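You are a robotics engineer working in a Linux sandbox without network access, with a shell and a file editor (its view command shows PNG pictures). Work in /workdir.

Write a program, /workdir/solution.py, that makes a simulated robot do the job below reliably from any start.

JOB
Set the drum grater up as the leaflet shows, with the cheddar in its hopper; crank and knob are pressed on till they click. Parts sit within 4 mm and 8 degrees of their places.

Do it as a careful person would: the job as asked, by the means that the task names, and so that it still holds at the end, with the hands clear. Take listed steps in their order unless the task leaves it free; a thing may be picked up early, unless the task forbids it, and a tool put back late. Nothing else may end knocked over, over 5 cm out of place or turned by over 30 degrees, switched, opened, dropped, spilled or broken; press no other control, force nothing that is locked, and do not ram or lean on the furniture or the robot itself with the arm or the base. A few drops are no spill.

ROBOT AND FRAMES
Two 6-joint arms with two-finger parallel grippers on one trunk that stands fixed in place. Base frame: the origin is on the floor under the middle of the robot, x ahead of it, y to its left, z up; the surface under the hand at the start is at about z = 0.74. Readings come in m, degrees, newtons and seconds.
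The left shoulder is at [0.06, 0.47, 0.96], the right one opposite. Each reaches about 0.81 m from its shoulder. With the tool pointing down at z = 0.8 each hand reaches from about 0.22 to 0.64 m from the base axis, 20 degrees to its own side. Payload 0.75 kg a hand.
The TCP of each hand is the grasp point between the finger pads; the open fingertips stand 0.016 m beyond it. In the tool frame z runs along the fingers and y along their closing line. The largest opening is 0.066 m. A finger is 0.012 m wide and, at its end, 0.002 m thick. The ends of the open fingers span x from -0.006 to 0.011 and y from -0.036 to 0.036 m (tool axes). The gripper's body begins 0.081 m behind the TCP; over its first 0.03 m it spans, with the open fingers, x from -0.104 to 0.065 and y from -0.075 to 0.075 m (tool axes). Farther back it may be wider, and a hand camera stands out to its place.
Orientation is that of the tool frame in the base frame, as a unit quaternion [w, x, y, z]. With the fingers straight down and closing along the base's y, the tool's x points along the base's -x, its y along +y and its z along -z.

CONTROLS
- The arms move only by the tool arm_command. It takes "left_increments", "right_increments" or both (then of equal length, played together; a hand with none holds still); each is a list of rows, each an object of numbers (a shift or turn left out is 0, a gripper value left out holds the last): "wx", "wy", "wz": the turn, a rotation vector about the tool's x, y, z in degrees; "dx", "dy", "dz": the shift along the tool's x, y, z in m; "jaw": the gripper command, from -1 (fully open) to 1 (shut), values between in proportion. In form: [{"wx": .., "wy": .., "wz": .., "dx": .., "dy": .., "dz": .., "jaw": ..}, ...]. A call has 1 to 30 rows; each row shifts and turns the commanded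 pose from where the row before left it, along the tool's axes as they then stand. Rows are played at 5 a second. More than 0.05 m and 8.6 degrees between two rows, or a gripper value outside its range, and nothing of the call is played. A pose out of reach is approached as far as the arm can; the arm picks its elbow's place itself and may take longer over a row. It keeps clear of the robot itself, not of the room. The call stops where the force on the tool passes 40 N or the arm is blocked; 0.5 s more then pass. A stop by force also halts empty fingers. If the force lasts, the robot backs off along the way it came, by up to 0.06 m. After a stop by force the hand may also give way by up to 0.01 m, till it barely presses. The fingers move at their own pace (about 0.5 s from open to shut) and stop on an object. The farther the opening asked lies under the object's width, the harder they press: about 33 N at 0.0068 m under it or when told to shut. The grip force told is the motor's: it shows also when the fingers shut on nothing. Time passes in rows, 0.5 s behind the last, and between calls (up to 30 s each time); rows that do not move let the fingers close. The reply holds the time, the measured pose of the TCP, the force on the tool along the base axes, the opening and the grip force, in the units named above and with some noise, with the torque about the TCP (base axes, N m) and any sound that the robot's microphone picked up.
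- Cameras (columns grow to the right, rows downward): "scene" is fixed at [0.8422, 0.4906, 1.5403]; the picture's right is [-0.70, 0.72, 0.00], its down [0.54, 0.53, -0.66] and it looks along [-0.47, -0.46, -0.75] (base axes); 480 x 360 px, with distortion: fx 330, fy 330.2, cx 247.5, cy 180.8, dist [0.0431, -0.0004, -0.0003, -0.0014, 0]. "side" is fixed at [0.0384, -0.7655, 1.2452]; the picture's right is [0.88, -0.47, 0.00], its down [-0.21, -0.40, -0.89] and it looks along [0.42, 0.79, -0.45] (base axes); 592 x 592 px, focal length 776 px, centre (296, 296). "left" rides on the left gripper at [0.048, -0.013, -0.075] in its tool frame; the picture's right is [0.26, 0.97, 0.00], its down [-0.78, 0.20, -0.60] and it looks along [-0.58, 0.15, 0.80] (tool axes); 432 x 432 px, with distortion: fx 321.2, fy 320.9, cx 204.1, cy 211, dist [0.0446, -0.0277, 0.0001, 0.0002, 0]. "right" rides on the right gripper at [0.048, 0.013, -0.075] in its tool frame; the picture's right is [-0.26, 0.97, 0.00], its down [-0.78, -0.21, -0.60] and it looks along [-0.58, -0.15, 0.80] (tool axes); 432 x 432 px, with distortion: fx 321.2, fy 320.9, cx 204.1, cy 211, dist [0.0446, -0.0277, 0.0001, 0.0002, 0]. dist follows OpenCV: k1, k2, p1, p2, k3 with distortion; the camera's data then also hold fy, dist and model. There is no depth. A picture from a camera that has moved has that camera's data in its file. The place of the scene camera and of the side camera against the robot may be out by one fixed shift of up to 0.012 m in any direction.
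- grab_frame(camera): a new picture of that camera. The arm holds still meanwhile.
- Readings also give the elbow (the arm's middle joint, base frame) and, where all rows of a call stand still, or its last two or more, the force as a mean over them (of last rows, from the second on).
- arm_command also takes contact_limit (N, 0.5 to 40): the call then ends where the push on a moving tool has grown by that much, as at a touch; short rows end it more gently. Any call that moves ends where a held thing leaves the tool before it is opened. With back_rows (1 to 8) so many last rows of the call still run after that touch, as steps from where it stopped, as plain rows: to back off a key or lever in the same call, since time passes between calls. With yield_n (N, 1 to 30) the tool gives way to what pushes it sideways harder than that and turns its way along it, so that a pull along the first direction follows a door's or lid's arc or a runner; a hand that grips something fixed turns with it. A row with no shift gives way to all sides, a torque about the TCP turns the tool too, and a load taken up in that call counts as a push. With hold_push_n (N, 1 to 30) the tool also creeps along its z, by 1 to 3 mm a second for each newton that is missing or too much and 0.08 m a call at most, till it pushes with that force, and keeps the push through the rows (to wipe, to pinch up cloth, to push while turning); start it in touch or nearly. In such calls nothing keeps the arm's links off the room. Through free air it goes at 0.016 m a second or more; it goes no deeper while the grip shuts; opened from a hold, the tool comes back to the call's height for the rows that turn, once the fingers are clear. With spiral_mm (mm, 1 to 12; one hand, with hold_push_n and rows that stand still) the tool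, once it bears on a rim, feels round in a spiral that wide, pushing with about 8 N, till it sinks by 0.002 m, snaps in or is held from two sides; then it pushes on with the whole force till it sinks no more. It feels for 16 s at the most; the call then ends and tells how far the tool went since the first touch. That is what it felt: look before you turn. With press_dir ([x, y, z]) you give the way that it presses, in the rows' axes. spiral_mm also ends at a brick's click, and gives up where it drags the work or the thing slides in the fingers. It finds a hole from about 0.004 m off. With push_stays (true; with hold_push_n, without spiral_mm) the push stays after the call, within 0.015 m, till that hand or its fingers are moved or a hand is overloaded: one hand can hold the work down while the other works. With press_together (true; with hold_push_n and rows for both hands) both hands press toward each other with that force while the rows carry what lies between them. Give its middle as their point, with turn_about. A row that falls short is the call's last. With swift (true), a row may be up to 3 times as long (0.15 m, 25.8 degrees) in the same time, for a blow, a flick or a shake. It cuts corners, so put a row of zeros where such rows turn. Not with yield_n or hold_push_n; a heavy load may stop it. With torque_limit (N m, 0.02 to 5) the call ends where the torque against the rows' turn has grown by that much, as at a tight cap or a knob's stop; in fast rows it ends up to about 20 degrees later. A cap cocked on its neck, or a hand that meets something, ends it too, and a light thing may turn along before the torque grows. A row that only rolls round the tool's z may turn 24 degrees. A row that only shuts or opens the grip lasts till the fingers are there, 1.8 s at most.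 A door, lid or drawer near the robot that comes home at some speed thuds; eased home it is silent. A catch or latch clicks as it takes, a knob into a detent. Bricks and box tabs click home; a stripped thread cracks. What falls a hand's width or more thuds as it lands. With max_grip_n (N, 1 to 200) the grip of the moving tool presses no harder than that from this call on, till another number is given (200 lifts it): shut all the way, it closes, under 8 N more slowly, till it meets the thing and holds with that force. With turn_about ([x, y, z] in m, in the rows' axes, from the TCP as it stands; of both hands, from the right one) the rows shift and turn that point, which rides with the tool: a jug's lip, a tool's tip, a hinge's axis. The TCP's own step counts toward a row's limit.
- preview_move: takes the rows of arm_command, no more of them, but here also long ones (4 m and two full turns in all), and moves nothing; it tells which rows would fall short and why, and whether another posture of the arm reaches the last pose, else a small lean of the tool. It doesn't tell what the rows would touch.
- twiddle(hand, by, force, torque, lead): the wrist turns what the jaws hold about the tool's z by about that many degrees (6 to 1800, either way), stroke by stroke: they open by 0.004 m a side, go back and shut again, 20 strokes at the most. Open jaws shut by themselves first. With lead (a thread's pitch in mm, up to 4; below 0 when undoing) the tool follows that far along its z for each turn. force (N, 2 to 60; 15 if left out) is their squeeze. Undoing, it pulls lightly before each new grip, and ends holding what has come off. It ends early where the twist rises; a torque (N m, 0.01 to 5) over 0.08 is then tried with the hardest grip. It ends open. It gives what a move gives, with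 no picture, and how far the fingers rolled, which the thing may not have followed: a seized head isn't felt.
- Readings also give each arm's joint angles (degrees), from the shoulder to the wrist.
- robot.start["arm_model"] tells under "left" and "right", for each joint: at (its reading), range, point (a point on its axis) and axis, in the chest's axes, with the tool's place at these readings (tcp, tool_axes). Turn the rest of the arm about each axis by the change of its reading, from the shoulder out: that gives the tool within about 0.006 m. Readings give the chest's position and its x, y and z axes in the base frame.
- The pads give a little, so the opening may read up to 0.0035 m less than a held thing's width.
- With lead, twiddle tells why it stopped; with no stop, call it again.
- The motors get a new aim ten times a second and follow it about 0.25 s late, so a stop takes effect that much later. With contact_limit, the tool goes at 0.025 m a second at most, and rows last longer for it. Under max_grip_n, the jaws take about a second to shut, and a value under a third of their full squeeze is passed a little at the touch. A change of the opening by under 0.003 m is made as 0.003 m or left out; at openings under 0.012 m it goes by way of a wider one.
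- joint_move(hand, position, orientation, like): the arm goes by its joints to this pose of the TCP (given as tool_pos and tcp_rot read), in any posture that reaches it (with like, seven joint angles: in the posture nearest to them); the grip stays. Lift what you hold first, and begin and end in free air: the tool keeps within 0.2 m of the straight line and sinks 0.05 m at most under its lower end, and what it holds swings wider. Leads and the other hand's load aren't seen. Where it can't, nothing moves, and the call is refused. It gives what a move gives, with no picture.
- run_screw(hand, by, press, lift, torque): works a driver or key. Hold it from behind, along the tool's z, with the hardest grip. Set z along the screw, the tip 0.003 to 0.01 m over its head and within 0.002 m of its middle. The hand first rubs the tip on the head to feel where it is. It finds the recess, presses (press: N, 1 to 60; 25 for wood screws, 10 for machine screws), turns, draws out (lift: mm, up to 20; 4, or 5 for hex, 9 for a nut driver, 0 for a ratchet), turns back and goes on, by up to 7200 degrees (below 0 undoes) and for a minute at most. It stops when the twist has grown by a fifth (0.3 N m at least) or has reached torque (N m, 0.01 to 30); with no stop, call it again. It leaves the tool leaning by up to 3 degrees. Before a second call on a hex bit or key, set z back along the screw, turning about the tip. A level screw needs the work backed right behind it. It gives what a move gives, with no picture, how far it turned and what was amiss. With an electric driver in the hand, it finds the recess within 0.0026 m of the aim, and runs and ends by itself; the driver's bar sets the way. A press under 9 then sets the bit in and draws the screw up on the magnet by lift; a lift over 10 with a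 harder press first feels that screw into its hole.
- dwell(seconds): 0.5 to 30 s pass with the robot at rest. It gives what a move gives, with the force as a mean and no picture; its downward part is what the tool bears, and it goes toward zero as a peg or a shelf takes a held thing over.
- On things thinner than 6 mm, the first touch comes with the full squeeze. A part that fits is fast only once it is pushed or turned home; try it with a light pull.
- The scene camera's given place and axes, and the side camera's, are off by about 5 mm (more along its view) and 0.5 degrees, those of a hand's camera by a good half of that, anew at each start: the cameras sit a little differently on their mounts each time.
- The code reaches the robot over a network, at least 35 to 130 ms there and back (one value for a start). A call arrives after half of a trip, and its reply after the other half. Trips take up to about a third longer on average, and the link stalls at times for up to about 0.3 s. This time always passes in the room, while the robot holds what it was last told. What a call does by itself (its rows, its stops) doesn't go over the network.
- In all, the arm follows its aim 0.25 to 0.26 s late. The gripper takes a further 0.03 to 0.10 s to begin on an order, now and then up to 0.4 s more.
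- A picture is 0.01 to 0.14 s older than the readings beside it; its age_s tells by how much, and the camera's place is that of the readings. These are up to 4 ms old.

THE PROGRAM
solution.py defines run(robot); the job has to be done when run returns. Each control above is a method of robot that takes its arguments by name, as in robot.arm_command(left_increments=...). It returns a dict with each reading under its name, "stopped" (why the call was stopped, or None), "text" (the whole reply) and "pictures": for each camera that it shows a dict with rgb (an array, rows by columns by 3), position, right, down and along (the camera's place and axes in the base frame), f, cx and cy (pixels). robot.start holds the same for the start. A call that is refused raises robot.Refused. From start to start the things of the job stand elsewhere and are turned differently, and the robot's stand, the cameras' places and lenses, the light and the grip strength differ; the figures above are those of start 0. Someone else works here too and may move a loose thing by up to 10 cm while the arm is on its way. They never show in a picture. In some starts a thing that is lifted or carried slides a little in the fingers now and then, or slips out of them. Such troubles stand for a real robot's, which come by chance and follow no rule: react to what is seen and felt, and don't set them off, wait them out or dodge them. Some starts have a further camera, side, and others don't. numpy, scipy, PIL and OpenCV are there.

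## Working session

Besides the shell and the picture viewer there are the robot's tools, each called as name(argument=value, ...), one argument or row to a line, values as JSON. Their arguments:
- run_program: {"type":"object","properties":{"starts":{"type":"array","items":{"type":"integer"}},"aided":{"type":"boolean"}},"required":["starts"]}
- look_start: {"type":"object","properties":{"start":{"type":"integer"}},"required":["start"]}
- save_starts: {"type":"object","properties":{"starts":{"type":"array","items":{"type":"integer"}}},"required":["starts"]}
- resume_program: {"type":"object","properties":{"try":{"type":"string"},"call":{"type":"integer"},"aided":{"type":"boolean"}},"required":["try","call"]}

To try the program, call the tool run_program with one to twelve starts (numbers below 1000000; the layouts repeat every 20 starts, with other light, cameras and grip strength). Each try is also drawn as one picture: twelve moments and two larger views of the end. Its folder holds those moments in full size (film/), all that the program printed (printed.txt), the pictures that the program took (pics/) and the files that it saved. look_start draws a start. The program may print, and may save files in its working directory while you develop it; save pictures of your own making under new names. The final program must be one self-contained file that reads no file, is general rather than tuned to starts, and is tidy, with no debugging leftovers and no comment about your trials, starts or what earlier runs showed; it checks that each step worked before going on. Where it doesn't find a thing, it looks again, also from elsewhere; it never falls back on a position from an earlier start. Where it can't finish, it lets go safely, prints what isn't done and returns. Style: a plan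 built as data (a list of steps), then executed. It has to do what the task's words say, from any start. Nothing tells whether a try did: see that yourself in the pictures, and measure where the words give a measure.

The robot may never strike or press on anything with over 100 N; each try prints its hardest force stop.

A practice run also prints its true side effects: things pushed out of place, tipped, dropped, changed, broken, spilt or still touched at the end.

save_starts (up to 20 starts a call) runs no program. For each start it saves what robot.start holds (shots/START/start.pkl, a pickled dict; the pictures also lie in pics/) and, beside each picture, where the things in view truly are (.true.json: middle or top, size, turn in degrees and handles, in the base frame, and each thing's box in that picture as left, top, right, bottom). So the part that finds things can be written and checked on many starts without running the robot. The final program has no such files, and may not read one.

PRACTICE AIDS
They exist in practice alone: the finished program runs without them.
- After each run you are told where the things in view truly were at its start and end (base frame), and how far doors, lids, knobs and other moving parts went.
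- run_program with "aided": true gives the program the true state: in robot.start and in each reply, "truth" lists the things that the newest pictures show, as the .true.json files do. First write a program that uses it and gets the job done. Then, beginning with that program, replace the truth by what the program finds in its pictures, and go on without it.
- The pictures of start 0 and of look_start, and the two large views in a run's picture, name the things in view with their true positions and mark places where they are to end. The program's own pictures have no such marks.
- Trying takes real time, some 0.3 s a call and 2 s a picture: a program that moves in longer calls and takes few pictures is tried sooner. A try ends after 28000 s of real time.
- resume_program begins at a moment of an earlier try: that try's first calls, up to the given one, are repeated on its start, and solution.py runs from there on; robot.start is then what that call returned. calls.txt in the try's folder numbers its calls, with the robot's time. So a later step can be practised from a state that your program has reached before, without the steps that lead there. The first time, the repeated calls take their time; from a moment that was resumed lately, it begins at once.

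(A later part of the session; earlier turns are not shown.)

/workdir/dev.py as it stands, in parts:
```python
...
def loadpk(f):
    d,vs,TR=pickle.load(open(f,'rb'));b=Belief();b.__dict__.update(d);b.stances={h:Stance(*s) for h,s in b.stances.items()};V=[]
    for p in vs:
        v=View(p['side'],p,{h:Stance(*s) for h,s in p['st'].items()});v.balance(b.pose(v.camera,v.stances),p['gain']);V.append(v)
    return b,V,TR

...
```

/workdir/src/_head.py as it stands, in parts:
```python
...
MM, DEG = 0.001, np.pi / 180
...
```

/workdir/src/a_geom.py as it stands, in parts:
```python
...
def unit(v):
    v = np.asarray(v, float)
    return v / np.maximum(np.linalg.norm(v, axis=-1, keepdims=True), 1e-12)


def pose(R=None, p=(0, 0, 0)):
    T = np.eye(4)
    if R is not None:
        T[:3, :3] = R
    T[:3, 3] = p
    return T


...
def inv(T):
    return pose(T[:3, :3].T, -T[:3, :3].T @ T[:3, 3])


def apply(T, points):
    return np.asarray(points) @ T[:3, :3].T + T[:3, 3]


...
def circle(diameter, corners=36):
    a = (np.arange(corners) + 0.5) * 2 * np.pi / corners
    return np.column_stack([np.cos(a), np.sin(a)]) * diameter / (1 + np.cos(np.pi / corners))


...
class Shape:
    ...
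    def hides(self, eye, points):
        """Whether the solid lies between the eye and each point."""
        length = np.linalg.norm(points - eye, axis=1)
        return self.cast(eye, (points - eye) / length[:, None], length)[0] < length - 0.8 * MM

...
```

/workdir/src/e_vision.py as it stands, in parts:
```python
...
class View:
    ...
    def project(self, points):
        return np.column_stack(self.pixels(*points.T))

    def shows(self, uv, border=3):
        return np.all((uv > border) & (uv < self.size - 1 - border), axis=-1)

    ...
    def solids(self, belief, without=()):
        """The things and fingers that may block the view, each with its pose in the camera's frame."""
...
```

```bash
cd /workdir && cat src/e_vision.py && cat src/k_hand.py
```

```text
# ---------------------------------------------------------------- pictures

# Typical colours of each paint, under a light in which the table shows as its first entry.
PALETTE = {
    TABLE: [(160, 140, 102), (138, 118, 83), (110, 88, 55)],
    WOOD: [(150, 107, 60), (175, 130, 77), (137, 99, 58), (135, 92, 48), (108, 76, 41), (75, 49, 21)],
    RED: [(133, 75, 58), (126, 54, 38), (121, 43, 28), (118, 37, 22), (107, 28, 13), (80, 22, 9), (57, 9, 3)],
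    CREAM: [(178, 151, 101), (144, 117, 72), (102, 83, 50), (100, 76, 39), (91, 64, 27), (49, 35, 15)],
    ORANGE: [(198, 128, 42), (193, 128, 51), (160, 100, 30), (130, 77, 18), (104, 56, 7), (94, 53, 12)],
    BLUE: [(104, 103, 92), (78, 86, 84), (55, 70, 74), (36, 49, 54), (23, 31, 32), (55, 52, 42)],
    BLACK: [(74, 67, 54), (50, 43, 33), (36, 29, 20), (32, 21, 10), (22, 17, 10), (7, 5, 2)],
    STEEL: [(217, 207, 183), (131, 115, 85), (90, 69, 41), (77, 67, 49), (55, 46, 31), (30, 23, 13)],
    GLASS: [(132, 126, 102), (120, 111, 85), (102, 98, 77), (110, 96, 68), (112, 91, 59), (114, 89, 53)],
    PAPER: [(180, 156, 115), (150, 128, 92), (126, 105, 73)],
}
TONE = np.array([[0, 5, 0], [22, -22, 0], [0, -18, 18]], np.float32)
CONTRAST = np.array([[1 / 3, 1 / 3, 1 / 3], [1.2, -1.2, 0], [0.5, 0.5, -1]], np.float32) * np.float32([1, 1.09, 1.33])
BINS, COARSE = 12, 3
MODEL_ERROR = np.diag(spread(0.2, 0.15) ** 2)


def tone(rgb):
    return np.log(np.asarray(rgb, np.float32) + 12) @ TONE.T


def unlikeness(tones, colours):
    """The squared distance from each tone to each of some colours."""
    colours = tone(colours)
    return (tones ** 2).sum(-1)[..., None] - 2 * tones @ colours.T + (colours ** 2).sum(1)


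class View:
    """A hand camera's picture, with the postures of both arms at its time."""

    def __init__(self, side, picture, stances):
        self.side, self.camera, self.stances = side, (side, 'mount'), dict(stances)
        self.rgb = np.asarray(picture['rgb'])
        self.size = np.array(self.rgb.shape[1::-1])
        self.focal = np.array([picture['f'], picture.get('fy', picture['f'])])
        self.centre = np.array([picture['cx'], picture['cy']])
        self.lens = [float(k) for k in picture.get('dist', np.zeros(5))]
        self._ridges = {}

    def pixels(self, x, y, z):
        k1, k2, p1, p2, k3 = self.lens
        z = np.maximum(z, 0.01)
        x, y = x / z, y / z
        r = np.minimum(x * x + y * y, 1.5)
        scale = 1 + r * (k1 + r * (k2 + r * k3)) + 2 * (p1 * y + p2 * x)
        (fx, fy), (cx, cy) = self.focal.tolist(), self.centre.tolist()
        return fx * (x * scale + p2 * r) + cx, fy * (y * scale + p1 * r) + cy

    def project(self, points):
        return np.column_stack(self.pixels(*points.T))

    def shows(self, uv, border=3):
        return np.all((uv > border) & (uv < self.size - 1 - border), axis=-1)

    def rays(self, uv):
        flat = cv2.undistortPoints(((uv - self.centre) / self.focal)[:, None], np.eye(3), np.array(self.lens))
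        return unit(np.column_stack([flat[:, 0], np.ones(len(uv))]))

    @cached_property
    def grid(self):
        """The rays through a coarse grid of pixels."""
        u, v = np.meshgrid(*(np.arange(n // COARSE) * COARSE + (COARSE - 1) / 2 for n in self.size))
        return self.rays(np.column_stack([u.ravel(), v.ravel()]))

    @cached_property
    def slopes(self):
        """The colour gradients along the rows and the columns, in units of a faint edge."""
        image = cv2.GaussianBlur(self.rgb.astype(np.float32), (0, 0), 0.7) @ CONTRAST.T
        du, dv = cv2.Scharr(image, -1, 1, 0) / 32, cv2.Scharr(image, -1, 0, 1) / 32
        grain = np.median(np.linalg.norm(du[::4, ::4], axis=2))
        faint = np.hypot(0.010 * (cv2.GaussianBlur(image[..., 0], (0, 0), 5) + 25), np.float32(grain))[..., None]
        return du / faint, dv / faint

    def ridges(self, width):
        """For each direction, how much nearer each pixel is to an edge than its surroundings are."""
        if not self._ridges:
            du, dv = self.slopes
            y, x = np.mgrid[-4:5, -4:5]
            ways = [(float(np.cos(a)), float(np.sin(a))) for a in np.arange(BINS) * np.pi / BINS]
            strengths = []
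            for c, s in ways:
                kernel = np.exp(-(x * c + y * s) ** 2 / 0.6 - (y * c - x * s) ** 2 / 12)
                kernel[kernel < 0.1] = 0
                across = cv2.filter2D(cv2.addWeighted(du, c, dv, s, 0), -1, kernel / kernel.sum())
                strengths.append(cv2.transform(across * across, np.ones((1, 3))))
            strongest, thin = np.max(strengths, 0), []
            for (c, s), m in zip(ways, strengths):
                beside = [cv2.warpAffine(m, np.float32([[1, 0, d * c], [0, 1, d * s]]), m.shape[::-1]) for d in (1, -1)]
                thin.append(((m >= np.maximum(*beside)) & (m > 0.7 * strongest)) * (120 * m / (m + 1)))
            self._ridges[0] = np.array(thin).astype(np.uint8)
        if width not in self._ridges:
            maps = []
            for grown in self._ridges[0]:
                near = grown
                for d in range(1, 2 * width + 1):
                    grown = cv2.dilate(grown, cv2.getStructuringElement(d % 2, (3, 3)))
                    near = np.maximum(near, cv2.convertScaleAbs(grown, alpha=np.exp(-d * d / 2 / width ** 2)))
                maps.append(near.astype(np.int8) - (cv2.blur(near, (16 * width + 9,) * 2) // 2).astype(np.int8))
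            self._ridges[width] = np.array(maps)
        return self._ridges[width]

    def on_plane(self, camera, z, rays=None):
        """Where rays meet a level plane; those that do not meet it end far away."""
        rays = (self.grid if rays is None else rays) @ camera[:3, :3].T
        return camera[:3, 3] + rays * ((z - camera[2, 3]) / np.minimum(rays[:, 2:], -1e-3))

    def balance(self, camera, gain=None):
        """Takes the light's colour out, starting from a known gain if any, and rates each pixel for each paint."""
        small = cv2.resize(self.rgb.astype(np.float32), tuple(self.size // COARSE), interpolation=cv2.INTER_AREA)
        small = small.reshape(-1, 3) + 1
        x, y, _ = self.on_plane(camera, TABLE_TOP).T
        sample = small[(x > 0.26) & (x < 0.6) & (np.abs(y) < 0.55) & (small[:, 1] > 55)][::5]
        usual = np.float32([PALETTE[TABLE][0], PALETTE[WOOD][0]])
        if gain is None:
            blueness = sample[:, 2] / sample[:, 0]
            low, high = np.percentile(np.r_[blueness, 1], (70, 90))
            gain = usual[0] / np.median(np.vstack([sample[(blueness > low) & (blueness < high)], usual[:1]]), 0)
        self.gain = np.float32(gain)
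        for _ in range(4):
            misfit = unlikeness(tone(sample * self.gain), usual)
            weight = 1 / (1 + misfit.min(1) / 5) ** 2
            error = np.log(usual[misfit.argmin(1)] / (sample * gain))
            self.gain = np.float32(gain * np.exp(weight @ error / (weight.sum() + 100)))
        tones = tone(small * self.gain)
        self.misfit = np.array([np.minimum(unlikeness(tones, PALETTE[paint]).min(1), 40) for paint in sorted(PALETTE)])

    def solids(self, belief, without=()):
        """The things and fingers that may block the view, each with its pose in the camera's frame."""
        to_camera = inv(belief.pose(self.camera, self.stances))
        solids = {name: (SHAPES[name], to_camera @ belief.pose(name, self.stances))
                  for name in belief.things if name not in without}
        for side, stance in self.stances.items():
            for k, T in enumerate(fingers(to_camera @ belief.pose(side, self.stances), stance.gap)):
                solids[side, k] = FINGER_HULL, T
        return solids

    def render(self, belief, without=()):
        """The depth and paint of what is known to show in each coarse pixel."""
        camera = belief.pose(self.camera, self.stances)
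        ground = self.on_plane(camera, TABLE_TOP)
        depth = np.linalg.norm(ground - camera[:3, 3], axis=1)
        paint = np.where(belief.over_table(ground), TABLE, -1)
        for shape, T in self.solids(belief, without).values():
            distance, colour = shape.cast(inv(T)[:3, 3], self.grid @ T[:3, :3])
            nearer = (distance < depth) & (colour != GLASS) & (colour >= 0)
            depth[nearer], paint[nearer] = distance[nearer], colour[nearer]
        return (depth * self.grid[:, 2]).astype(np.float32), paint


class Trace:
    """A solid's visible edges in one view, each with the edges of the picture that it may be."""

    def __init__(self, view, shape, T, blockers, width, index=None):
        index = shape.edges_from(inv(T)[:3, 3]) if index is None else index
        points = apply(T, shape.edge[index])
        uv = view.project(points)
        run = view.project(points + shape.along[index] @ T[:3, :3].T * shape.spacing) - uv
        length = np.linalg.norm(run, axis=1)
        keep = view.shows(uv) & (length > 0.3) & (points[:, 2] > 0.02)
        lifted = apply(T, shape.edge[index] + 0.3 * MM * shape.outward[index])
        for blocker, U in blockers:
            if blocker.paints[0] != GLASS and keep.any():
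                keep[keep] = ~blocker.hides(inv(U)[:3, 3], apply(inv(U), lifted[keep]))
        self.width, self.weight, self.uv = width, np.minimum(length[keep], 10) / 15, uv[keep]
        self.pivot, self.own, self.match = apply(T, shape.middle), np.zeros(6), 0.0
        self.index = index[keep]  #DEV
        self.size = self.weight.sum() if keep.sum() > 4 else 0
        if self.size:
            points, normal = points[keep], unit(run[keep]) @ [[0, 1], [-1, 0]]
            pull = view.focal[0] / points[:, 2:] * np.c_[normal, -(normal * points[:, :2]).sum(1) / points[:, 2]]
            self.rows = np.hstack([pull, np.cross(points - self.pivot, pull)])
            self.rows[:, 3:] -= shape.lathed * np.outer(self.rows[:, 3:] @ T[:3, 2], T[:3, 2])
            self._find_edges(view, normal, shape.line[index][keep])

    def _find_edges(self, view, normal, line):
        reach = int(2.5 * self.width + 3)
        steps = np.arange(-reach, reach + 1)
        at = (self.uv[:, None] + normal[:, None] * steps[:, None]).astype(np.float32)
        du, dv = (cv2.remap(slope, at, None, cv2.INTER_CUBIC) for slope in view.slopes)
        slope = du * normal[:, None, :1] + dv * normal[:, None, 1:]
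        # Neighbours on one line are averaged, which quiets the grain.
        link = 0.7 * ((line[1:] == line[:-1]) & (np.linalg.norm(np.diff(self.uv, axis=0), axis=1) < 20))[:, None, None]
        total, count = slope.copy(), np.ones((len(slope), 1, 1))
        for here, there in ((np.s_[1:], np.s_[:-1]), (np.s_[:-1], np.s_[1:])):
            total[here] += link * slope[there]
            count[here] += link
        size = np.linalg.norm(total / count, axis=2)
        before, peak, after = size[:, :-2], size[:, 1:-1], size[:, 2:]
        place = steps[1:-1] + np.clip(0.5 * (after - before) / np.maximum(2 * peak - before - after, 1e-6), -1, 1)
        strength = ((peak > before) & (peak >= after)) * peak ** 2 / (peak ** 2 + 1.5)
        best = np.argsort(-strength, 1)[:, :4]
        self.place, self.strength = np.take_along_axis(place, best, 1), np.take_along_axis(strength, best, 1)

    def equations(self, twist):
        """The normal equations for the solid's twist, the edges being assigned as they lie after this one."""
        miss = self.place - (self.rows @ (twist + self.own))[:, None]
        fit = self.strength * np.exp(-miss ** 2 / 2 / self.width ** 2)
        weight = self.weight / (fit.sum(1) + 0.1) / self.width ** 2
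        H = self.rows.T @ (self.rows * (weight * fit.sum(1))[:, None])
        b = self.rows.T @ (weight * (fit * self.place).sum(1))
        soften = np.linalg.inv(np.eye(6) + H @ MODEL_ERROR)
        self.own, self.match = MODEL_ERROR @ soften @ (b - H @ twist), fit.max(1) @ self.weight / self.size
        return soften @ H, soften @ b


def traces_in(belief, view, names, width):
    """The traces of some things in a view; a hand's name stands for the outlines of its fingers."""
    solids, (camera, B) = view.solids(belief), belief.locate(view.camera, view.stances)
    for key, (shape, T) in solids.items():
        name, index = key if key in SHAPES else key[0], None
        x, y, z = np.abs(apply(T, shape.middle))
        if name not in names or name == OTHER[view.side] or max(x, y) > 0.72 * z + 1.25 * shape.radius:
            continue
        if name in SIDES:
            shape, eye = FINGER, inv(T)[:3, 3]
            behind = 2 * (shape.edge + 0.1 * MM * shape.outward) - eye
            index = np.flatnonzero(~shape.hides(eye, behind) & (shape.edge[:, 2] > -19.9 * MM))
        trace = Trace(view, shape, T, [solid for other, solid in solids.items() if other != key], width, index)
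        if trace.size:
            trace.name, trace.view = name, view
            trace.strength **= 20 if name in SIDES else 1
            trace.chain = adjoint(inv(camera @ shift(*trace.pivot))) @ (belief.locate(name, view.stances)[1] - B)
            yield trace


def refine(belief, views, names, widths=(2.5, 1.5, 1), learn=True):
    """Fits the edges of some things to the views; returns how well each matches and how much of it shows."""
    total = np.zeros(len(belief.cov))
    for width in widths:
        traces = [trace for view in views for trace in traces_in(belief, view, names, width)]
        step = np.zeros(len(total))
        for _ in range(6):
            information, pull = np.zeros_like(belief.cov), np.zeros(len(total))
            for trace in traces:
                H, b = trace.equations(trace.chain @ step)
                information += trace.chain.T @ (H @ trace.chain)
                pull += trace.chain.T @ b
            step = np.linalg.solve(np.eye(len(total)) + belief.cov @ information,
                                   belief.cov @ (pull + information @ total)) - total
        belief.correct(step)
        total += step
    if learn:
        belief.sharpen(information)
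    sizes = {name: sum(t.size for t in traces if t.name == name) for name in names}
    return {name: (sum(t.match * t.size for t in traces if t.name == name) / max(size, 1e-9), size)
            for name, size in sizes.items()}


# ---------------------------------------------------------------- handling

GRIP_FORCE = {'cheddar': 5}


def tool_for(belief, name, T):
    """The tool's pose that puts a held part at T."""
    return T @ inv(belief.value[name])


def draw_back(rig, side):
    rig.slide(side, rig.belief.pose(side) @ shift(0, 0, -BACK_OFF))


def back_off(rig, side, width):
    """Opens the fingers a little wider than a thing is, and draws them back."""
    rig.grip(side, opening(width))
    draw_back(rig, side)


def reach(rig, side, name, grasp):
    """Brings the open fingers round a thing, looking at it once more on the way."""
    belief = rig.belief
    planned = belief.pose(name) @ grasp.tool
    travel(rig, side, belief.joints_for(side, planned @ shift(0, 0, -BACK_OFF)), opening(grasp.width))
    lost = observe(rig, [side], [] if seated(belief, name) else [name], spread(2, 3) if name in RESTS else 2 * IN_PLANE)
    belief.relabel(name, min(twins(name, 1), key=lambda twin: apart(belief.pose(name) @ twin @ grasp.tool, planned)[1]))
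    tool = belief.pose(name) @ grasp.tool
    if lost or apart(tool, planned)[0] > 0.012:
        rig.doubtful.add(name)
        raise Trouble(f'the {name} is no longer where it was')
    rig.slide(side, tool @ shift(0, 0, -0.025))
    rig.slide(side, tool)
    rig.steer(side, tool, tool @ shift(*TIP), spread(1.3, 1.5), 4)


def seize(rig, side, name, grasp):
    reach(rig, side, name, grasp)
    rig.grip(side, 0, GRIP_FORCE.get(name, 200))
    say(' gripped', name, rig.arms[side].gap, grasp.width, DEV['grip'][side])  #DEV
    if not max(grasp.width - 4.5 * MM, 1.2 * MM) < rig.arms[side].gap < grasp.width + 2.5 * MM:
        back_off(rig, side, max(grasp.width, rig.arms[side].gap))
        rig.belief.missed.append((name, grasp.width))
        raise Trouble(f'the fingers missed the {name}')


def pick(rig, name, move):
    """Takes a part up and sees how it lies between the fingers."""
    belief, side, grasp = rig.belief, move.side, move.grasp
    belief.relabel(name, move.start)
    seize(rig, side, name, grasp)
    # Closing centres the part between the fingers and squares it to them.
    belief.hang(name, side)
    tip, rig.grasps[side] = belief.pose(side) @ shift(*TIP), grasp
    off = delta(inv(tip) @ belief.pose(name) @ grasp.tool @ shift(*TIP), np.eye(4)) * (1, 0, 1, 0, 1, 0)
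    belief.value[name] = shift(*TIP) @ nudged(np.eye(4), off) @ shift(*-TIP) @ inv(grasp.tool)
    belief.loosen(name, spread((1.2, 0.6, 1.2), (1.5, 3, 1.5)), tip)
    rig.slide(side, moved(belief.pose(side), way_out(belief, name, belief.pose(name))))
    check_hold(rig, name, [side])


def landing(belief, name):
    """The pose in which a held part would first touch something if it fell straight down."""
    side, T = belief.carrier(name), belief.pose(name)
    room, cloud = Room(belief, side, [OTHER[side]]), apply(T, SHAPES[name].edge)
    fall = next(fall for fall in np.arange(0, 1, 2 * MM) if room.distances(cloud - Z * (fall + 3 * MM)).min() < -MM)
    return moved(T, -Z * fall)


def has_slipped(rig, side):
    """Whether a hand has lost its load, which is then taken to lie somewhere below."""
    belief, name = rig.belief, rig.belief.load(side)
    if rig.arms[side].gap > 1.2 * MM:
        return False
    belief.add(name, landing(belief, name), spread(7, 12))
    return True


def check_hold(rig, name, sides):
    """Looks at a held part, which may have slid in the fingers or out of them; tells whether it is seen."""
    belief, side = rig.belief, rig.belief.carrier(name)
    if has_slipped(rig, side):
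        raise Trouble(f'the {name} has slipped out of the fingers')
    belief.loosen(name, spread((0.6, 0.15, 0.6), (0.3, 1, 0.3)), belief.pose(side) @ shift(*TIP))
    return not observe(rig, sides, [name]) or not observe(rig, sides, [name], spread(6, 12))


def release(rig, name, parent):
    belief, side = rig.belief, rig.belief.carrier(name)
    rig.relax(side)
    belief.hang(name, parent)
    belief.loosen(name, spread(1.2, 2))
    back_off(rig, side, rig.arms[side].gap + 2 * MM)


def advance(rig, name, goal, out, beyond):
    """Leads a held part toward a goal and a little beyond; returns how far short of the goal it has stayed."""
    belief, side = rig.belief, rig.belief.carrier(name)
    arm, path = rig.arms[side], rig.line(side, tool_for(belief, name, moved(goal, -out * beyond)))
    rig.send({side: arm.orders(paced(side, [arm.q, *path], 0.04))})
    miss = delta(belief.pose(name), goal)
    say('   advance', name, beyond, np.r_[miss[:3] @ goal[:3, :3], miss[3:] @ goal[:3, :3]] / spread(1, 1), arm.force)  #DEV
    return miss[:3] @ out


def set_down(rig, name, goal):
    belief, side = rig.belief, rig.belief.carrier(name)
    travel(rig, side, belief.joints_for(side, tool_for(belief, name, moved(goal, LIFT * Z))))
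    check_hold(rig, name, [side])
    rig.slide(side, tool_for(belief, name, moved(goal, 0.008 * Z)))
    for beyond in (2 * MM, 5 * MM):
        if advance(rig, name, goal, Z, beyond) < 0.7 * MM:
            break
    release(rig, name, None)


def let_go(rig, name):
    """Lowers a held part onto whatever is under it."""
    belief = rig.belief
    rig.slide(belief.carrier(name), tool_for(belief, name, landing(belief, name)), 0.04)
    release(rig, name, None)


def put_aside(rig, name):
    """Sets a held or loose part down at a free spot."""
    belief = rig.belief
    if not belief.carrier(name):
        locate(rig, name)
        pick(rig, name, plan_move(belief, name, []))
    set_down(rig, name, plan_move(belief, name, [], held=rig.grasps[belief.carrier(name)]).end)
```

```bash
cd /workdir && cat src/y_dev.py src/z_main.py dev.py && cat t30.py sm.sh && sed -n 1,80p src/i_grasp.py
```

```text
VERB=[True];PRIOR=[None]
def say(*a):
    if VERB[0]==2:
        with open('log.txt','a') as f: print(' '.join(map(str,a)).replace('np.float64','').replace('np.int32','').replace('np.int64',''),file=f)
    elif VERB[0]: print(*a)
def overlay(b,v,sc=1.5,names=None):
    im=cv2.resize((255*np.clip(v.rgb[:,:,::-1]/210.,0,1)**.8).astype(np.uint8),None,fx=sc,fy=sc,interpolation=cv2.INTER_CUBIC)
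    for t in traces_in(b,v,b.things+[v.side] if names is None else names,1):
        for x,y in (t.uv+0.5)*sc-0.5: cv2.circle(im,(int(x*16),int(y*16)),8,(0,255,0),-1,cv2.LINE_AA,4)
    return im[::-1,::-1].copy()
def align(b,TR):
    ns=[n for n in b.things if n in TR and n not in('leaflet',) and b.carrier(n) is None]
    A=np.array([middle(n,b.pose(n))[:2] for n in ns]);B=np.array([TR[n]['centre'][:2] for n in ns])
    x=least_squares(lambda x:np.r_[((A-[.4,0])@hinge(2,x[2])[:2,:2].T+[.4,0]+x[:2]-B).ravel(),x[2]*0.01],np.r_[np.median(B-A,0),0],loss='cauchy',f_scale=.001).x
    return shift(x[0],x[1],0)@about(np.array([.4,0,0]),hinge(2,x[2]))
import pickle,time
np.set_printoptions(suppress=True,linewidth=200,precision=2)
NM={'grater base':'base','grater post':'post','grater barrel':'barrel','grating drum':'drum','grater hopper':'hopper','cheddar block':'cheddar','grater pusher':'pusher','small blue bowl':'bowl','grater crank':'crank','grater knob':'knob','grater leaflet':'leaflet'}
def tname(t): return NM.get(t['name']) or ('left board' if t['size'][2]>0.015 else 'right board')
T0=time.time();DEV=dict(calls=0,truth={},t=0)
def dev_log(*a):
    with open('log.pk','ab') as f: pickle.dump(a,f)
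def dev_sent(rig,orders,last,reply,options):
    DEV['t']=reply['time_s'];DEV['grip']={h:reply[h+'_grasp_force'] for h in SIDES}
    if last:
        for h in orders: a=rig.arms[h];dev_log('sent',DEV['calls'],h,orders[h],a.told,None,a.q,options,{k:v for k,v in reply.items() if k not in('pictures','truth')})
    extra=[l for l in reply['text'].split('\n') if l and not l.startswith(('left_','right_','left joints','right joints','time_s','chest','truth','stops so far'))]
    extra=[l for l in extra if not l.lower().startswith(('played','all rows'))]
    if reply['stopped'] or extra: say('  !!',DEV['calls'],reply['stopped'],' / '.join(extra)[:400])
def dev_look(rig,side,q): dev_log('look',DEV['calls'],side,q,rig.arms[side].q)
class Spy:
    def __init__(s,r): s.r=r;s.start=r.start;s.Refused=r.Refused
    def __getattr__(s,k):
        def f(**kw):
            o=getattr(s.r,k)(**kw);DEV['calls']+=1
            if k=='grab_frame' and o.get('truth'): DEV['truth'].update({tname(t):t for t in o['truth']})
            return o
        return f
def dev_views(b,views,tag,names=None):
    n=f"{DEV['calls']:03d}_{tag.replace(' ','')}";cv2.imwrite(n+'.jpg',np.hstack([overlay(b,v,1.5,names) for v in views]))
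    pickle.dump(({**b.__dict__,'prior':PRIOR[0] and PRIOR[0].__dict__,'W':DEV.get('W')},[dict(side=v.side,rgb=v.rgb,f=v.focal[0],fy=v.focal[1],cx=v.centre[0],cy=v.centre[1],dist=v.lens,gain=v.gain,st={h:tuple(x) for h,x in v.stances.items()}) for v in views],DEV['truth']),open(n+'.pk','wb'))
def dev_err(b,names):
    TR=DEV['truth']
    if not TR: return ''
    W=DEV.get('W',np.eye(4))
    return ' '.join(f"{n}{((middle(n,W@b.pose(n))-TR[n]['centre'])*1000).round(1)} tilt {np.degrees(np.arccos(np.clip(b.pose(n)[2,2],-1,1))):.1f}/{TR[n]['tilt']}" for n in names if n in TR and n in b)
def dev_roll(b):
    if 'drum' not in b: return
    T=b.pose('drum');t=DEV['truth'].get('drum');mine=(np.degrees(np.arctan2(T[2,0],T[2,1]))+45)%90-45
    if not t: return round(mine,1)
    h=np.diff(t['foot_top_z'])[0]-0.107*abs(np.cos(np.radians(t['tilt'])));return round(mine,1),round(np.degrees(np.arcsin(np.clip((h/.056)**2-1,0,1)))/2)
def dev_score(rig):
    if not DEV['truth']: return
    rig.robot.grab_frame(camera='scene');TR=DEV['truth'];nom={'base':np.eye(4)};out=[]
    B=pose(rot(2,TR['base']['yaw']),(*TR['base']['centre'][:2],.74));B=min((B,B@pose(rot(2,180))),key=lambda B:apart(B,rig.belief.pose('base'))[1])
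    for n,s in SEATS.items():
        nom[n]=nom[s.on]@s.pose;d=(apply(inv(B),TR[n]['centre'])-middle(n,nom[n]))*1000
        out.append(f"{n} {d[0]:.0f},{d[1]:.0f},{d[2]:.0f}"+(f" y{(TR[n]['yaw']-TR['base']['yaw']+45)%90-45:.0f}" if n in('post','barrel','hopper','cheddar','pusher') else '')+(f" t{TR[n]['tilt']}" if (TR[n]['tilt']+1)%90>2 else ''))
    say('SCORE base',TR['base']['yaw'],' | '.join(out),'roll',dev_roll(rig.belief),rig.clicked)
import copyreg
for c_ in (Stance,Grasp): copyreg.pickle(c_,lambda s:(tuple,(tuple(s),)))
def dev_save(rig,tag):
    pickle.dump((DEV,tag,rig.belief.__dict__,{h:a.__dict__ for h,a in rig.arms.items()},{k:v for k,v in rig.__dict__.items() if k not in('robot','belief','arms','views')}),open(f"state_{DEV['calls']:03d}.pk",'wb'));say('== state',tag,'call',DEV['calls'],'t',DEV['t'],'cpu',round(time.process_time()),'wall',round(time.time()-T0))
def dev_load(rig):
    import os
    rig.robot=Spy(rig.robot);VERB[0]=2;cv2.setNumThreads(1)
    if rig.robot.start['time_s']<1: return 0
    d,tag,b,a,r=pickle.load(open(open('/workdir/resume.txt').read().strip(),'rb'));DEV.update(d);rig.belief.__dict__.update(b);rig.__dict__.update(r)
    rig.belief.stances={h:Stance(*s) for h,s in b['stances'].items()}
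    rig.grasps={h:Grasp(*g) for h,g in rig.grasps.items()}
    for h in a: rig.arms[h].__dict__.update(a[h])
    return tag
# ---------------------------------------------------------------- the plan

Step = namedtuple('Step', 'words part do done')


def looked_over(rig, subject):
    return subject in rig.checked


def in_seat(rig, name):
    return seated(rig.belief, name)


def pressed_on(rig, name):
    return name in rig.clicked and seated(rig.belief, name)


def hangs_plumb(rig, name):
    return name in rig.checked and abs(swing(rig.belief)) < 3.8 * MM


PLAN = [
    Step('look the table over', 'table', survey, looked_over),
    Step('stand the base as the leaflet shows it', 'base', place_base, base_placed),
    Step('set the bowl in the ring of the base', 'bowl', fit, in_seat),
    Step('stand the post in the socket', 'post', fit, in_seat),
    Step('set the barrel on the post', 'barrel', fit, in_seat),
    Step('slide the drum into the barrel', 'drum', fit, in_seat),
    Step('slide the crank onto the shaft', 'crank', slide_on, in_seat),
    Step('press the crank on till it clicks', 'crank', press_crank, pressed_on),
    Step('slide the knob onto the pin', 'knob', slide_on, in_seat),
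    Step('press the knob on till it clicks', 'knob', press_knob, pressed_on),
    Step('let the crank hang straight down', 'crank', true_crank, hangs_plumb),
    Step('set the hopper in the barrel', 'hopper', fit, in_seat),
    Step('put the cheddar into the hopper', 'cheddar', fit, in_seat),
    Step('set the pusher on the cheddar', 'pusher', fit, in_seat),
    Step('look the grater over', 'grater', look_over, looked_over),
]
ATTEMPTS = 6


def recover(rig):
    """Takes the push out of the arms, notes what has fallen, and draws empty hands back."""
    belief = rig.belief
    rig.relax(*SIDES)
    for side, arm in rig.arms.items():
        if not belief.load(side) or has_slipped(rig, side):
            if Room(belief, side).margin_at(arm.q, arm.gap) < 0.012:
                draw_back(rig, side)


def attempt(rig, action, *details):
    """Tries something; if it does not work out, says why and gets the robot clear."""
    try:
        action(rig, *details)
    except (Trouble, rig.robot.Refused, LookupError, ValueError) as trouble:
        print(f'Trouble: {trouble}')
        say('TROUBLE', DEV['calls'], trouble, '' if isinstance(trouble, Trouble) else __import__('traceback').format_exc())  #DEV
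        if action is not recover:
            attempt(rig, recover)


def clear_doubt(rig, name):
    """Looks after a thing that was not seen where it should be."""
    say('doubt', name)  #DEV
    if rig.belief.carrier(name):
        put_aside(rig, name)
    elif seated(rig.belief, name):
        find_slab(rig, 'base')
        for part in reversed(rig.belief.lineage(name)):
            if seated(rig.belief, part):
                confirm(rig, part)
    else:
        (find_slab if name in SLABS else locate)(rig, name)


def withdraw(rig):
    """Sets down what the hands still hold, and takes them clear of the table."""
    for side, put_down in product(SIDES, (put_aside, put_aside, let_go)):
        if rig.belief.load(side):
            attempt(rig, put_down, rig.belief.load(side))
    for side in (*SIDES, *SIDES):
        if not rig.arms[side].is_home():
            attempt(rig, travel, side, HOME)


def open_steps(rig):
    """The plan from the first step on that does not hold."""
    return list(dropwhile(lambda step: step.done(rig, step.part), PLAN))


def run(robot):
    rig, tries = Rig(robot), []
    dev_load(rig)  #DEV
    while (steps := open_steps(rig)) and tries.count(steps[0]) < ATTEMPTS:
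        dev_save(rig, steps[0].part)  #DEV
        tries.append(steps[0])
        for name in filter(lambda name: name in rig.doubtful, SHAPES):
            attempt(rig, clear_doubt, name)
        if steps == open_steps(rig):
            attempt(rig, steps[0].do, steps[0].part)
    dev_save(rig, 'end')  #DEV
    withdraw(rig)
    dev_score(rig)  #DEV
    print('Not done: ' + '; '.join(step.words for step in steps) if steps else 'The grater is set up.')
import glob,pickle,time,sys,os
os.environ['OPENBLAS_NUM_THREADS']='1'
for f in sorted(glob.glob('/workdir/src/*.py')): exec(compile(open(f).read(),f,'exec'))
cv2.setNumThreads(1)
np.set_printoptions(suppress=True,linewidth=200,precision=2)
NM={'grater base':'base','grater post':'post','grater barrel':'barrel','grating drum':'drum','grater hopper':'hopper','cheddar block':'cheddar','grater pusher':'pusher','small blue bowl':'bowl','grater crank':'crank','grater knob':'knob','grater leaflet':'leaflet'}
def tname(t): return NM.get(t['name']) or ('left board' if t['size'][2]>0.015 else 'right board')
def loadsv(s):
    b=Belief();V=[];home={h:inverse(h,pose(rot(1,180),(0.28,-SIDES[h]*0.5,1.05))) for h in SIDES}
    for h in SIDES: b.add((h,-1),np.eye(4),spread(.35,.1));b.stances[h]=Stance(home[h],0.066,(h,-1))
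    for h in SIDES:
        for i in range(5):
            p=pickle.load(open(f'/workdir/sv/{s}/s{h[0]}{i}.pkl','rb'))['pic']
            C=frame(p['position'],p['along'],p['down']);b.add((h,i),np.eye(4),spread(.35,.1))
            v=View(h,p,{**b.stances,h:Stance(inverse(h,C@inv(MOUNT[h])),0.066,(h,i))});v.balance(C);V.append(v)
    return b,V,{tname(t):t for t in pickle.load(open(f'/workdir/sv/{s}/start.pk','rb'))['truth']}

def loadlog(g):
    L=[];f=open(glob.glob(f'/workdir/runs/{g}*/log.pk')[0],'rb')
    while True:
        try:L.append(pickle.load(f))
        except EOFError:return L
def loadpk(f):
    d,vs,TR=pickle.load(open(f,'rb'));b=Belief();b.__dict__.update(d);b.stances={h:Stance(*s) for h,s in b.stances.items()};V=[]
    for p in vs:
        v=View(p['side'],p,{h:Stance(*s) for h,s in p['st'].items()});v.balance(b.pose(v.camera,v.stances),p['gain']);V.append(v)
    return b,V,TR

def loadstate(f):
    d,tag,bd,a,r=pickle.load(open(glob.glob(f)[0],'rb'));b=Belief();b.__dict__.update(bd);b.stances={h:Stance(*s) for h,s in b.stances.items()};DEV.update(d);return b
from dev import *
import glob
# zoomed crops with overlay: part x,y,z half side run:call...
part=sys.argv[1];p=np.array(eval(sys.argv[2]))*MM;half=float(sys.argv[3])*MM;ims=[]
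for rc in sys.argv[5:]:
    run,c=rc.split(':');b,V,TR=loadpk(glob.glob(f'runs/{run}/{c}_*.pk')[0])
    for v in V:
        if v.side[0] not in sys.argv[4]: continue
        T=b.pose(part,v.stances);C=b.pose(v.camera,v.stances);x=apply(inv(C),apply(T,p))
        u=v.project(x[None])[0];s=200/(half/x[2]*v.focal[0])
        im=(255*np.clip(v.rgb[:,:,::-1]/200.,0,1)**.6).astype(np.uint8)
        o=cv2.warpAffine(im,np.array([[s,0,200-s*u[0]],[0,s,200-s*u[1]]]),(400,400),flags=cv2.INTER_CUBIC)
        for t in traces_in(b,v,b.things,1):
            for X_,Y_ in (t.uv-u)*s+200: cv2.circle(o,(int(X_*16),int(Y_*16)),20,(0,255,0),-1,cv2.LINE_AA,4)
        o=o[::-1,::-1].copy();cv2.putText(o,rc[4:]+v.side[0],(5,20),0,.6,(255,255,0),1);ims.append(o)
while len(ims)%4: ims.append(ims[0]*0)
cv2.imwrite('v/a.png',np.vstack([np.hstack(ims[i:i+4]) for i in range(0,len(ims),4)]))
#!/bin/bash
r=$1; shift
for s in "$@"; do echo "--- $s"; grep -e SCORE -e MISS -e TROUBLE -e SWING -e RIVAL -e '^doubt' runs/${r}_start$s/log.txt | sed -E 's/([0-9]\.[0-9]{2})[0-9]+/\1/g; s/the arm stopped: //' | cut -c1-230 | uniq -c | sed -E 's/^ +1 //; s/^ +//' | tr '\n' ';'; echo; done
# ---------------------------------------------------------------- grips and seats

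Pinch = namedtuple('Pinch', 'at axis width cost seats', defaults=(0, True))
Grasp = namedtuple('Grasp', 'tool width cost seats')
Move = namedtuple('Move', 'side grasp start end final')
Seat = namedtuple('Seat', 'on pose out depth play nose left', defaults=((0, 0, 0), 0))
BACK_OFF, HOVER, LIFT = 0.045, 0.016, 0.03

# Where the fingertips may close on a part (mm in its own frame), along which line, and whether it can be seated so.
PINCHES = {
    'base': [Pinch((40, 0, 21), X, 41), Pinch((40, 0, 21), Y, 41)],
    'bowl': [Pinch((42.8, 0, 33), rot(1, 7) @ X, 3.5)],
    'post': [Pinch((0, 0, 45), X, 32), Pinch((0, 0, 70), X, 22, 1.5), Pinch((0, 0, 10), X, 26, 1.5, False)],
    'barrel': [Pinch((0, 0, 80), Y, 48), Pinch((0, 0, 87), X, 48, 1.5), Pinch((0, 0, 9), X, 38, 1),
               Pinch((0, 0, 9), Y, 38, 1), Pinch((4, 0, 50), Y, 60, 2)],
    'drum': [Pinch((0, 0, 7), X, 58), Pinch((0, 0, 40), X, 50, 0.3, False), Pinch((25.5, 0, 9), X, 7, 2, False)],
    'crank': [Pinch((-31, 0, 9.5), Y, 24), Pinch((0, 0, 5), Z, 10, 0, False), Pinch((31, 0, 19), X, 8, 0, False)],
    'knob': [Pinch((0, 0, 19), X, 24), Pinch((0, 0, 16.5), Z, 33, 1.5, False)],
    'hopper': [Pinch((0, 0, 31), X, 46), Pinch((0, 0, 44), X, 46, 1), Pinch((20.5, 0, 42), X, 5, 2, False),
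               Pinch((0, 0, 15), X, 46, 1, False), Pinch((20.5, 0, 15), X, 5, 2, False)],
    'cheddar': [Pinch((0, 0, 33), X, 31.6), Pinch((0, 0, 21), X, 31.6), Pinch((0, 0, 21), Z, 41.6, 1, False)],
    'pusher': [Pinch((0, 0, 52), X, 22, 0.3), Pinch((0, 0, 26), X, 34), Pinch((0, 0, 39), X, 44)],
}

# A part's place on the one below it, the way out of it in the part's own frame, how deep it goes in from the first
# touch, its play when seated, the point of it that has to find the way in, and what is left when the hand has led it in.
SEATS = {
    'bowl': Seat('base', shift(-0.038, 0, 0.012), Z, 0.004, spread((1.2, 1.2, 0.2), (0.2, 0.2, 30))),
    'post': Seat('base', shift(0.040, 0, 0.012), Z, 0.022, spread((1.2, 1.2, 0.2), (0.2, 0.2, 3))),
    'barrel': Seat('post', shift(0, 0, 0.062), Z, 0.016, spread((1, 1, 0.2), (0.2, 0.2, 3))),
    'drum': Seat('barrel', pose(rot(1, 90), (-0.049, 0, 0.050)), -Z, 0.068, spread((0.3, 0.3, 1), (0.3, 0.3, 4)),
                 (0, 0, 0.082)),
    'crank': Seat('drum', shift(0.031, 0, 0.094), Z, 0.013, spread(0.3, 0.5), (-0.031, 0, 0), 0.003),
    'knob': Seat('crank', shift(0.031, 0, 0.010), Z, 0.020, spread(0.3, (0.5, 0.5, 30)), left=0.004),
    'hopper': Seat('barrel', shift(0, 0, 0.082), Z, 0.010, spread((0.6, 0.6, 0.2), (0.2, 0.2, 1.5))),
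    'cheddar': Seat('hopper', shift(0, 0, -0.008), Z, 0.060, spread((1.2, 1.2, 0.5), 2), left=0.038),
    'pusher': Seat('hopper', shift(0, 0, 0.034), Z, 0.018, spread((0.7, 0.7, 0.5), 2), left=0.005),
}
SHAFT_HOLE = (0.021, (0, 0, 0.107))
DRUM_SAG = 1.3 * MM


def opening(width):
    return min(width + 0.016, OPEN)


def tools_round(pinch, ways=(1, -1), step=10):
    across = np.cross(pinch.axis, X if pinch.axis[1] else Y)
    return [frame(np.array(pinch.at) * MM, across, way * pinch.axis) @ pose(hinge(1, angle * DEG)) @ shift(*-TIP)
            for way, angle in product(ways, range(0, 360, step))]


def tightness(margin, needed=1.5 * MM):
    return np.inf if margin < needed else (max(9 * MM - margin, 0) / (6 * MM)) ** 2


@lru_cache
def grasps(name):
    """The tool poses, in a part's frame, in which the fingers can come to close on it."""
    found = []
    for pinch in PINCHES[name]:
        mirrored = name in (*SQUARE, 'knob') and pinch.axis is X and not pinch.at[0]
        for tool in tools_round(pinch, (1,) if mirrored else (1, -1)):
            hand = np.vstack([BODY_CLOUD] + [apply(T, JAW_CLOUD) for T in fingers(np.eye(4), opening(pinch.width * MM))])
            coming = np.vstack([apply(tool @ shift(0, 0, -back), hand) for back in (0, 0.01, 0.02, 0.03)])
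            closed = np.vstack([apply(inv(T), body_cloud(SHAPES[name])) for T in fingers(tool, pinch.width * MM)])
            if SHAPES[name].distance(coming).min() > 2.5 * MM and JAW.distance(closed).min() > -1.5 * MM:
                found.append(Grasp(tool, pinch.width * MM, pinch.cost, pinch.seats))
    return found


def handiest(belief, name, options, sides, without=()):
    """The hand and the grasp, of those given, that best suit a thing where it is."""
    best = (np.inf,)
    for side in sides:
        room = Room(belief, side, (name, *without))
        for grasp in options:
            tools = np.array([belief.pose(name) @ grasp.tool @ shift(0, 0, -back) for back in (0, 0.02, BACK_OFF)])
            cost = strain(belief.joints_for(side, tools)).max() + grasp.cost
            if cost < best[0]:
```

```bash
cd /workdir && cat > t31.py <<'EOF'
from dev import *
import glob
def end_faces(b,v):
    T=inv(b.pose(v.camera,v.stances))@b.pose('knob',v.stances)
    eye=inv(T)[:3,3]
    z=0 if eye[2]<0.0165 else 0.033
    cos=abs(unit(eye-Z*z)[2])
    if 0<eye[2]<0.033: return None
    out=[]
    for d in (0.004,0.015):
        P=apply(T,np.c_[circle(d/2,12),np.full(12,z)])
        uv=v.project(P)
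        hid=~v.shows(uv)
        for s,U in v.solids(b,['knob']).values():
            hid|=s.hides(inv(U)[:3,3],apply(inv(U),P))
        red=cv2.remap(v.rgb[...,0].astype(np.float32),uv[None].astype(np.float32),None,cv2.INTER_LINEAR)[0]
        out.append((np.median(red),hid.mean()))
    return z,cos,out[0][0],out[1][0],max(out[0][1],out[1][1]),np.linalg.norm(eye)
for d in sorted(glob.glob('runs/02[6789]_*')):
    s=''
    for f in sorted(glob.glob(d+'/*knob.pk')):
        if 'state' in f: continue
        b,V,TR=loadpk(f)
        if 'knob' not in b or b.parent['knob']=='crank': continue
        for v in V:
            r=end_faces(b,v)
            if r and r[1]>0.25 and r[4]<0.2: s+=f" {os.path.basename(f)[:5]}{v.side[0]}:{'H' if r[0]==0 else 'C'}{r[1]:.1f}={r[2]/r[3]:.2f}"
    print(d[5:],s)
EOF
grep -n "def circle" -A4 src/a_geom.py; time python3 t31.py
```

```text
130:def circle(diameter, corners=36):
131-    a = (np.arange(corners) + 0.5) * 2 * np.pi / corners
132-    return np.column_stack([np.cos(a), np.sin(a)]) * diameter / (1 + np.cos(np.pi / corners))
133-
134-
026_start1 
027_start1  326_er:C0.7=0.99 326_er:C0.3=0.99 328_or:C0.6=1.01 334_or:C0.6=0.99 339_ol:H0.4=0.71 339_or:C0.6=1.00 342_ol:H0.4=0.39 342_or:C0.6=1.01
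027_start13  276_er:C0.9=1.01
027_start19  309_er:C0.7=0.99 311_or:C0.6=1.00 317_or:C0.7=0.97 322_or:C0.6=0.98 325_or:C0.6=0.99
027_start2  315_er:C0.8=1.00 317_or:C0.6=1.00 322_or:C0.6=0.99 326_ol:H0.4=1.01 326_or:C0.6=1.00 329_ol:H0.3=0.84 329_or:C0.6=1.01
027_start5  306_er:C0.7=1.01 308_or:C0.6=0.95 314_or:C0.7=1.00 319_or:C0.6=1.00 322_or:C0.6=1.01
027_start7  305_er:C0.7=1.00 319_ol:H0.4=0.94 322_ol:H0.3=0.45
028_start10  300_er:C0.9=1.03 302_or:C0.6=1.04 307_or:C0.7=0.96 311_ol:H0.3=0.90 311_or:C0.7=1.00 314_ol:H0.3=0.87 314_or:C0.7=1.02
028_start11  370_er:C0.9=0.98 372_or:C0.6=1.02 377_or:C0.7=1.00 382_or:C0.7=0.98 385_or:C0.7=1.00
028_start12  320_ol:H0.4=0.90 323_ol:H0.4=0.78
028_start14  254_er:C0.8=0.99 256_or:C0.6=1.01 261_or:C0.6=1.00 266_or:C0.6=1.01 269_or:C0.6=1.01
028_start6 
028_start8  290_er:C0.9=0.99 292_or:C0.6=0.98 298_or:C0.7=1.00 303_or:C0.7=0.98 306_or:C0.7=1.00
029_start16  316_er:C0.9=1.01 318_or:C0.6=1.03 323_or:C0.7=1.00 327_ol:H0.6=0.60 327_or:C0.7=1.01 330_ol:H0.5=0.36 330_or:C0.7=1.00
029_start17  273_er:C0.9=1.02 280_or:C0.3=1.01 284_ol:H0.7=0.69 284_or:C0.3=1.00 287_ol:H0.6=0.31 287_or:C0.3=1.01
029_start18  275_er:C0.9=1.00 282_or:C0.3=1.01 287_ol:H0.7=0.54 287_or:C0.3=1.02 290_or:C0.3=1.01
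029_start4  333_er:H0.9=1.00 335_or:C0.6=0.97 340_or:C0.7=0.72 346_ol:H0.6=1.01 346_or:C0.7=0.70 349_ol:H0.6=0.89 349_or:C0.7=0.68 359_ol:H0.6=1.00 359_or:C0.7=0.71 370_ol:H0.6=0.90 370_or:C0.7=0.68 380_ol:H0.6=0.85 380_or:C0.7=0.70 392_ol:H0.6=0.94 392_or:C0.7=0.69 399_ol:H0.6=0.92 399_or:C0.7=0.74 406_ol:H0.6=0.93 406_or:C0.7=0.72 430_or:C0.7=0.51 439_er:C0.8=0.53 441_or:C0.5=0.73 446_or:C0.7=0.61 450_ol:H0.5=1.00 450_or:C0.6=0.95 471_ol:H0.5=0.99 471_or:C0.6=0.72 502_ol:H0.5=0.99 502_or:C0.6=0.75 535_ol:H0.5=0.97 535_or:C0.6=0.79 566_ol:H0.5=1.00 566_or:C0.6=0.79 569_or:C0.6=0.55
029_start6  246_er:C0.9=0.97 248_or:C0.5=1.00 253_or:C0.6=1.00 258_ol:H0.6=0.40 258_or:C0.6=1.00 261_ol:H0.6=0.38 261_or:C0.6=1.00
029_start9 
real	0m6.307s
user	0m5.932s
sys	0m0.200s
```

```bash
cd /workdir && cat > t31.py <<'EOF'
from dev import *
import glob
def end_faces(b,v):
    T=inv(b.pose(v.camera,v.stances))@b.pose('knob',v.stances)
    eye=inv(T)[:3,3]
    z=0 if eye[2]<0.0165 else 0.033
    cos=abs(unit(eye-Z*z)[2])
    if 0<eye[2]<0.033: return z,0,0,0
    P=apply(T,np.c_[np.vstack([circle(d*MM,12) for d in (16,7,3.5)]),np.full(36,z)])
    uv=v.project(P)
    hid=~v.shows(uv)
    for s,U in v.solids(b,['knob']).values():
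        hid|=s.hides(inv(U)[:3,3],apply(inv(U),P))
    red=cv2.remap(cv2.blur(v.rgb[...,0].astype(np.float32),(3,3)),uv[None].astype(np.float32),None,cv2.INTER_LINEAR)[0]+10
    return z,cos,np.percentile(np.abs(np.log(red[12:]/np.median(red[:12]))),75),hid.mean()
for d in sorted(glob.glob('runs/02[0-9]_*')):
    s=''
    for f in sorted(glob.glob(d+'/*knob.pk'))[:9]:
        if 'state' in f: continue
        try: b,V,TR=loadpk(f)
        except Exception: continue
        if 'knob' not in b or b.parent['knob']=='crank': continue
        for v in V:
            r=end_faces(b,v)
            if r[1]>0.35 and r[3]<0.1: s+=f" {os.path.basename(f)[4:5]}{v.side[0]}:{'H' if r[0]==0 else 'C'}{r[1]*10:.0f}={r[2]*100:.0f}"
            elif 'exam' in f: s+=f" ({r[1]:.1f},{r[3]:.1f})"
    if s: print(d[5:],s)
EOF
time python3 t31.py
```

```text
021_start15  er:C6=5 (0.1,0.0) ol:H4=57 ol:H4=117
024_start0  er:C5=5 (0.3,0.0) or:C6=6 or:C7=3 or:C7=3 or:C7=2
024_start3  er:C9=2 (0.0,0.0) or:C4=4 ol:H4=53 or:C4=2 ol:H4=72
025_start13  er:C9=5 (0.0,0.0)
025_start19  er:C9=3 (0.0,0.0) or:C6=3 or:C7=3 or:C7=5 or:C7=4
025_start2  er:C8=3 (0.2,0.0) or:C5=7 or:C6=2 or:C6=4 or:C6=3
027_start1  er:C7=10 (0.3,0.0) or:C6=2 or:C6=2 ol:H4=65 or:C6=1 ol:H4=117 or:C6=2
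027_start13  er:C9=4 (0.1,0.0)
027_start19  er:C7=8 (0.1,0.0) or:C6=4 or:C7=4 or:C6=3 or:C6=3
027_start2  er:C8=3 (0.2,0.0) or:C6=4 or:C6=3 ol:H4=36 or:C6=2 or:C6=2
027_start5  er:C7=4 (0.0,0.0) or:C6=7 or:C7=4 or:C6=1 or:C6=2
027_start7  er:C7=4 (0.0,0.0) ol:H4=31
028_start10  er:C9=11 (0.2,0.0) or:C6=7 or:C7=6 or:C7=4 or:C7=5
028_start11  er:C9=4 (0.0,0.0) or:C6=3 or:C7=2 or:C7=3 or:C7=1
028_start12  (0.7,0.2) (0.1,0.0) ol:H4=46 ol:H4=54
028_start14  er:C8=5 (0.2,0.0) or:C6=5 or:C6=1 or:C6=1 or:C6=2
028_start8  er:C9=4 (0.0,0.0) or:C6=4 or:C7=2 or:C7=2 or:C7=2
029_start16  er:C9=3 (0.0,0.0) or:C6=3 or:C7=1 ol:H6=116 or:C7=3 ol:H5=130 or:C7=3
029_start17  er:C9=9 (0.1,0.0) ol:H7=97 ol:H6=136
029_start18  er:C9=3 (0.0,0.0)
029_start4  er:H9=2 (0.0,0.0) or:C6=30 or:C7=90 ol:H6=4 or:C7=91 ol:H6=48 or:C7=88 ol:H6=17 or:C7=85 ol:H6=38 or:C7=84 or:C7=85 ol:H6=29 or:C7=85
029_start6  er:C9=3 (0.2,0.0) or:C5=3 or:C6=5 ol:H6=117 or:C6=2 ol:H6=125 or:C6=1
real	0m6.660s
user	0m6.389s
sys	0m0.204s
```

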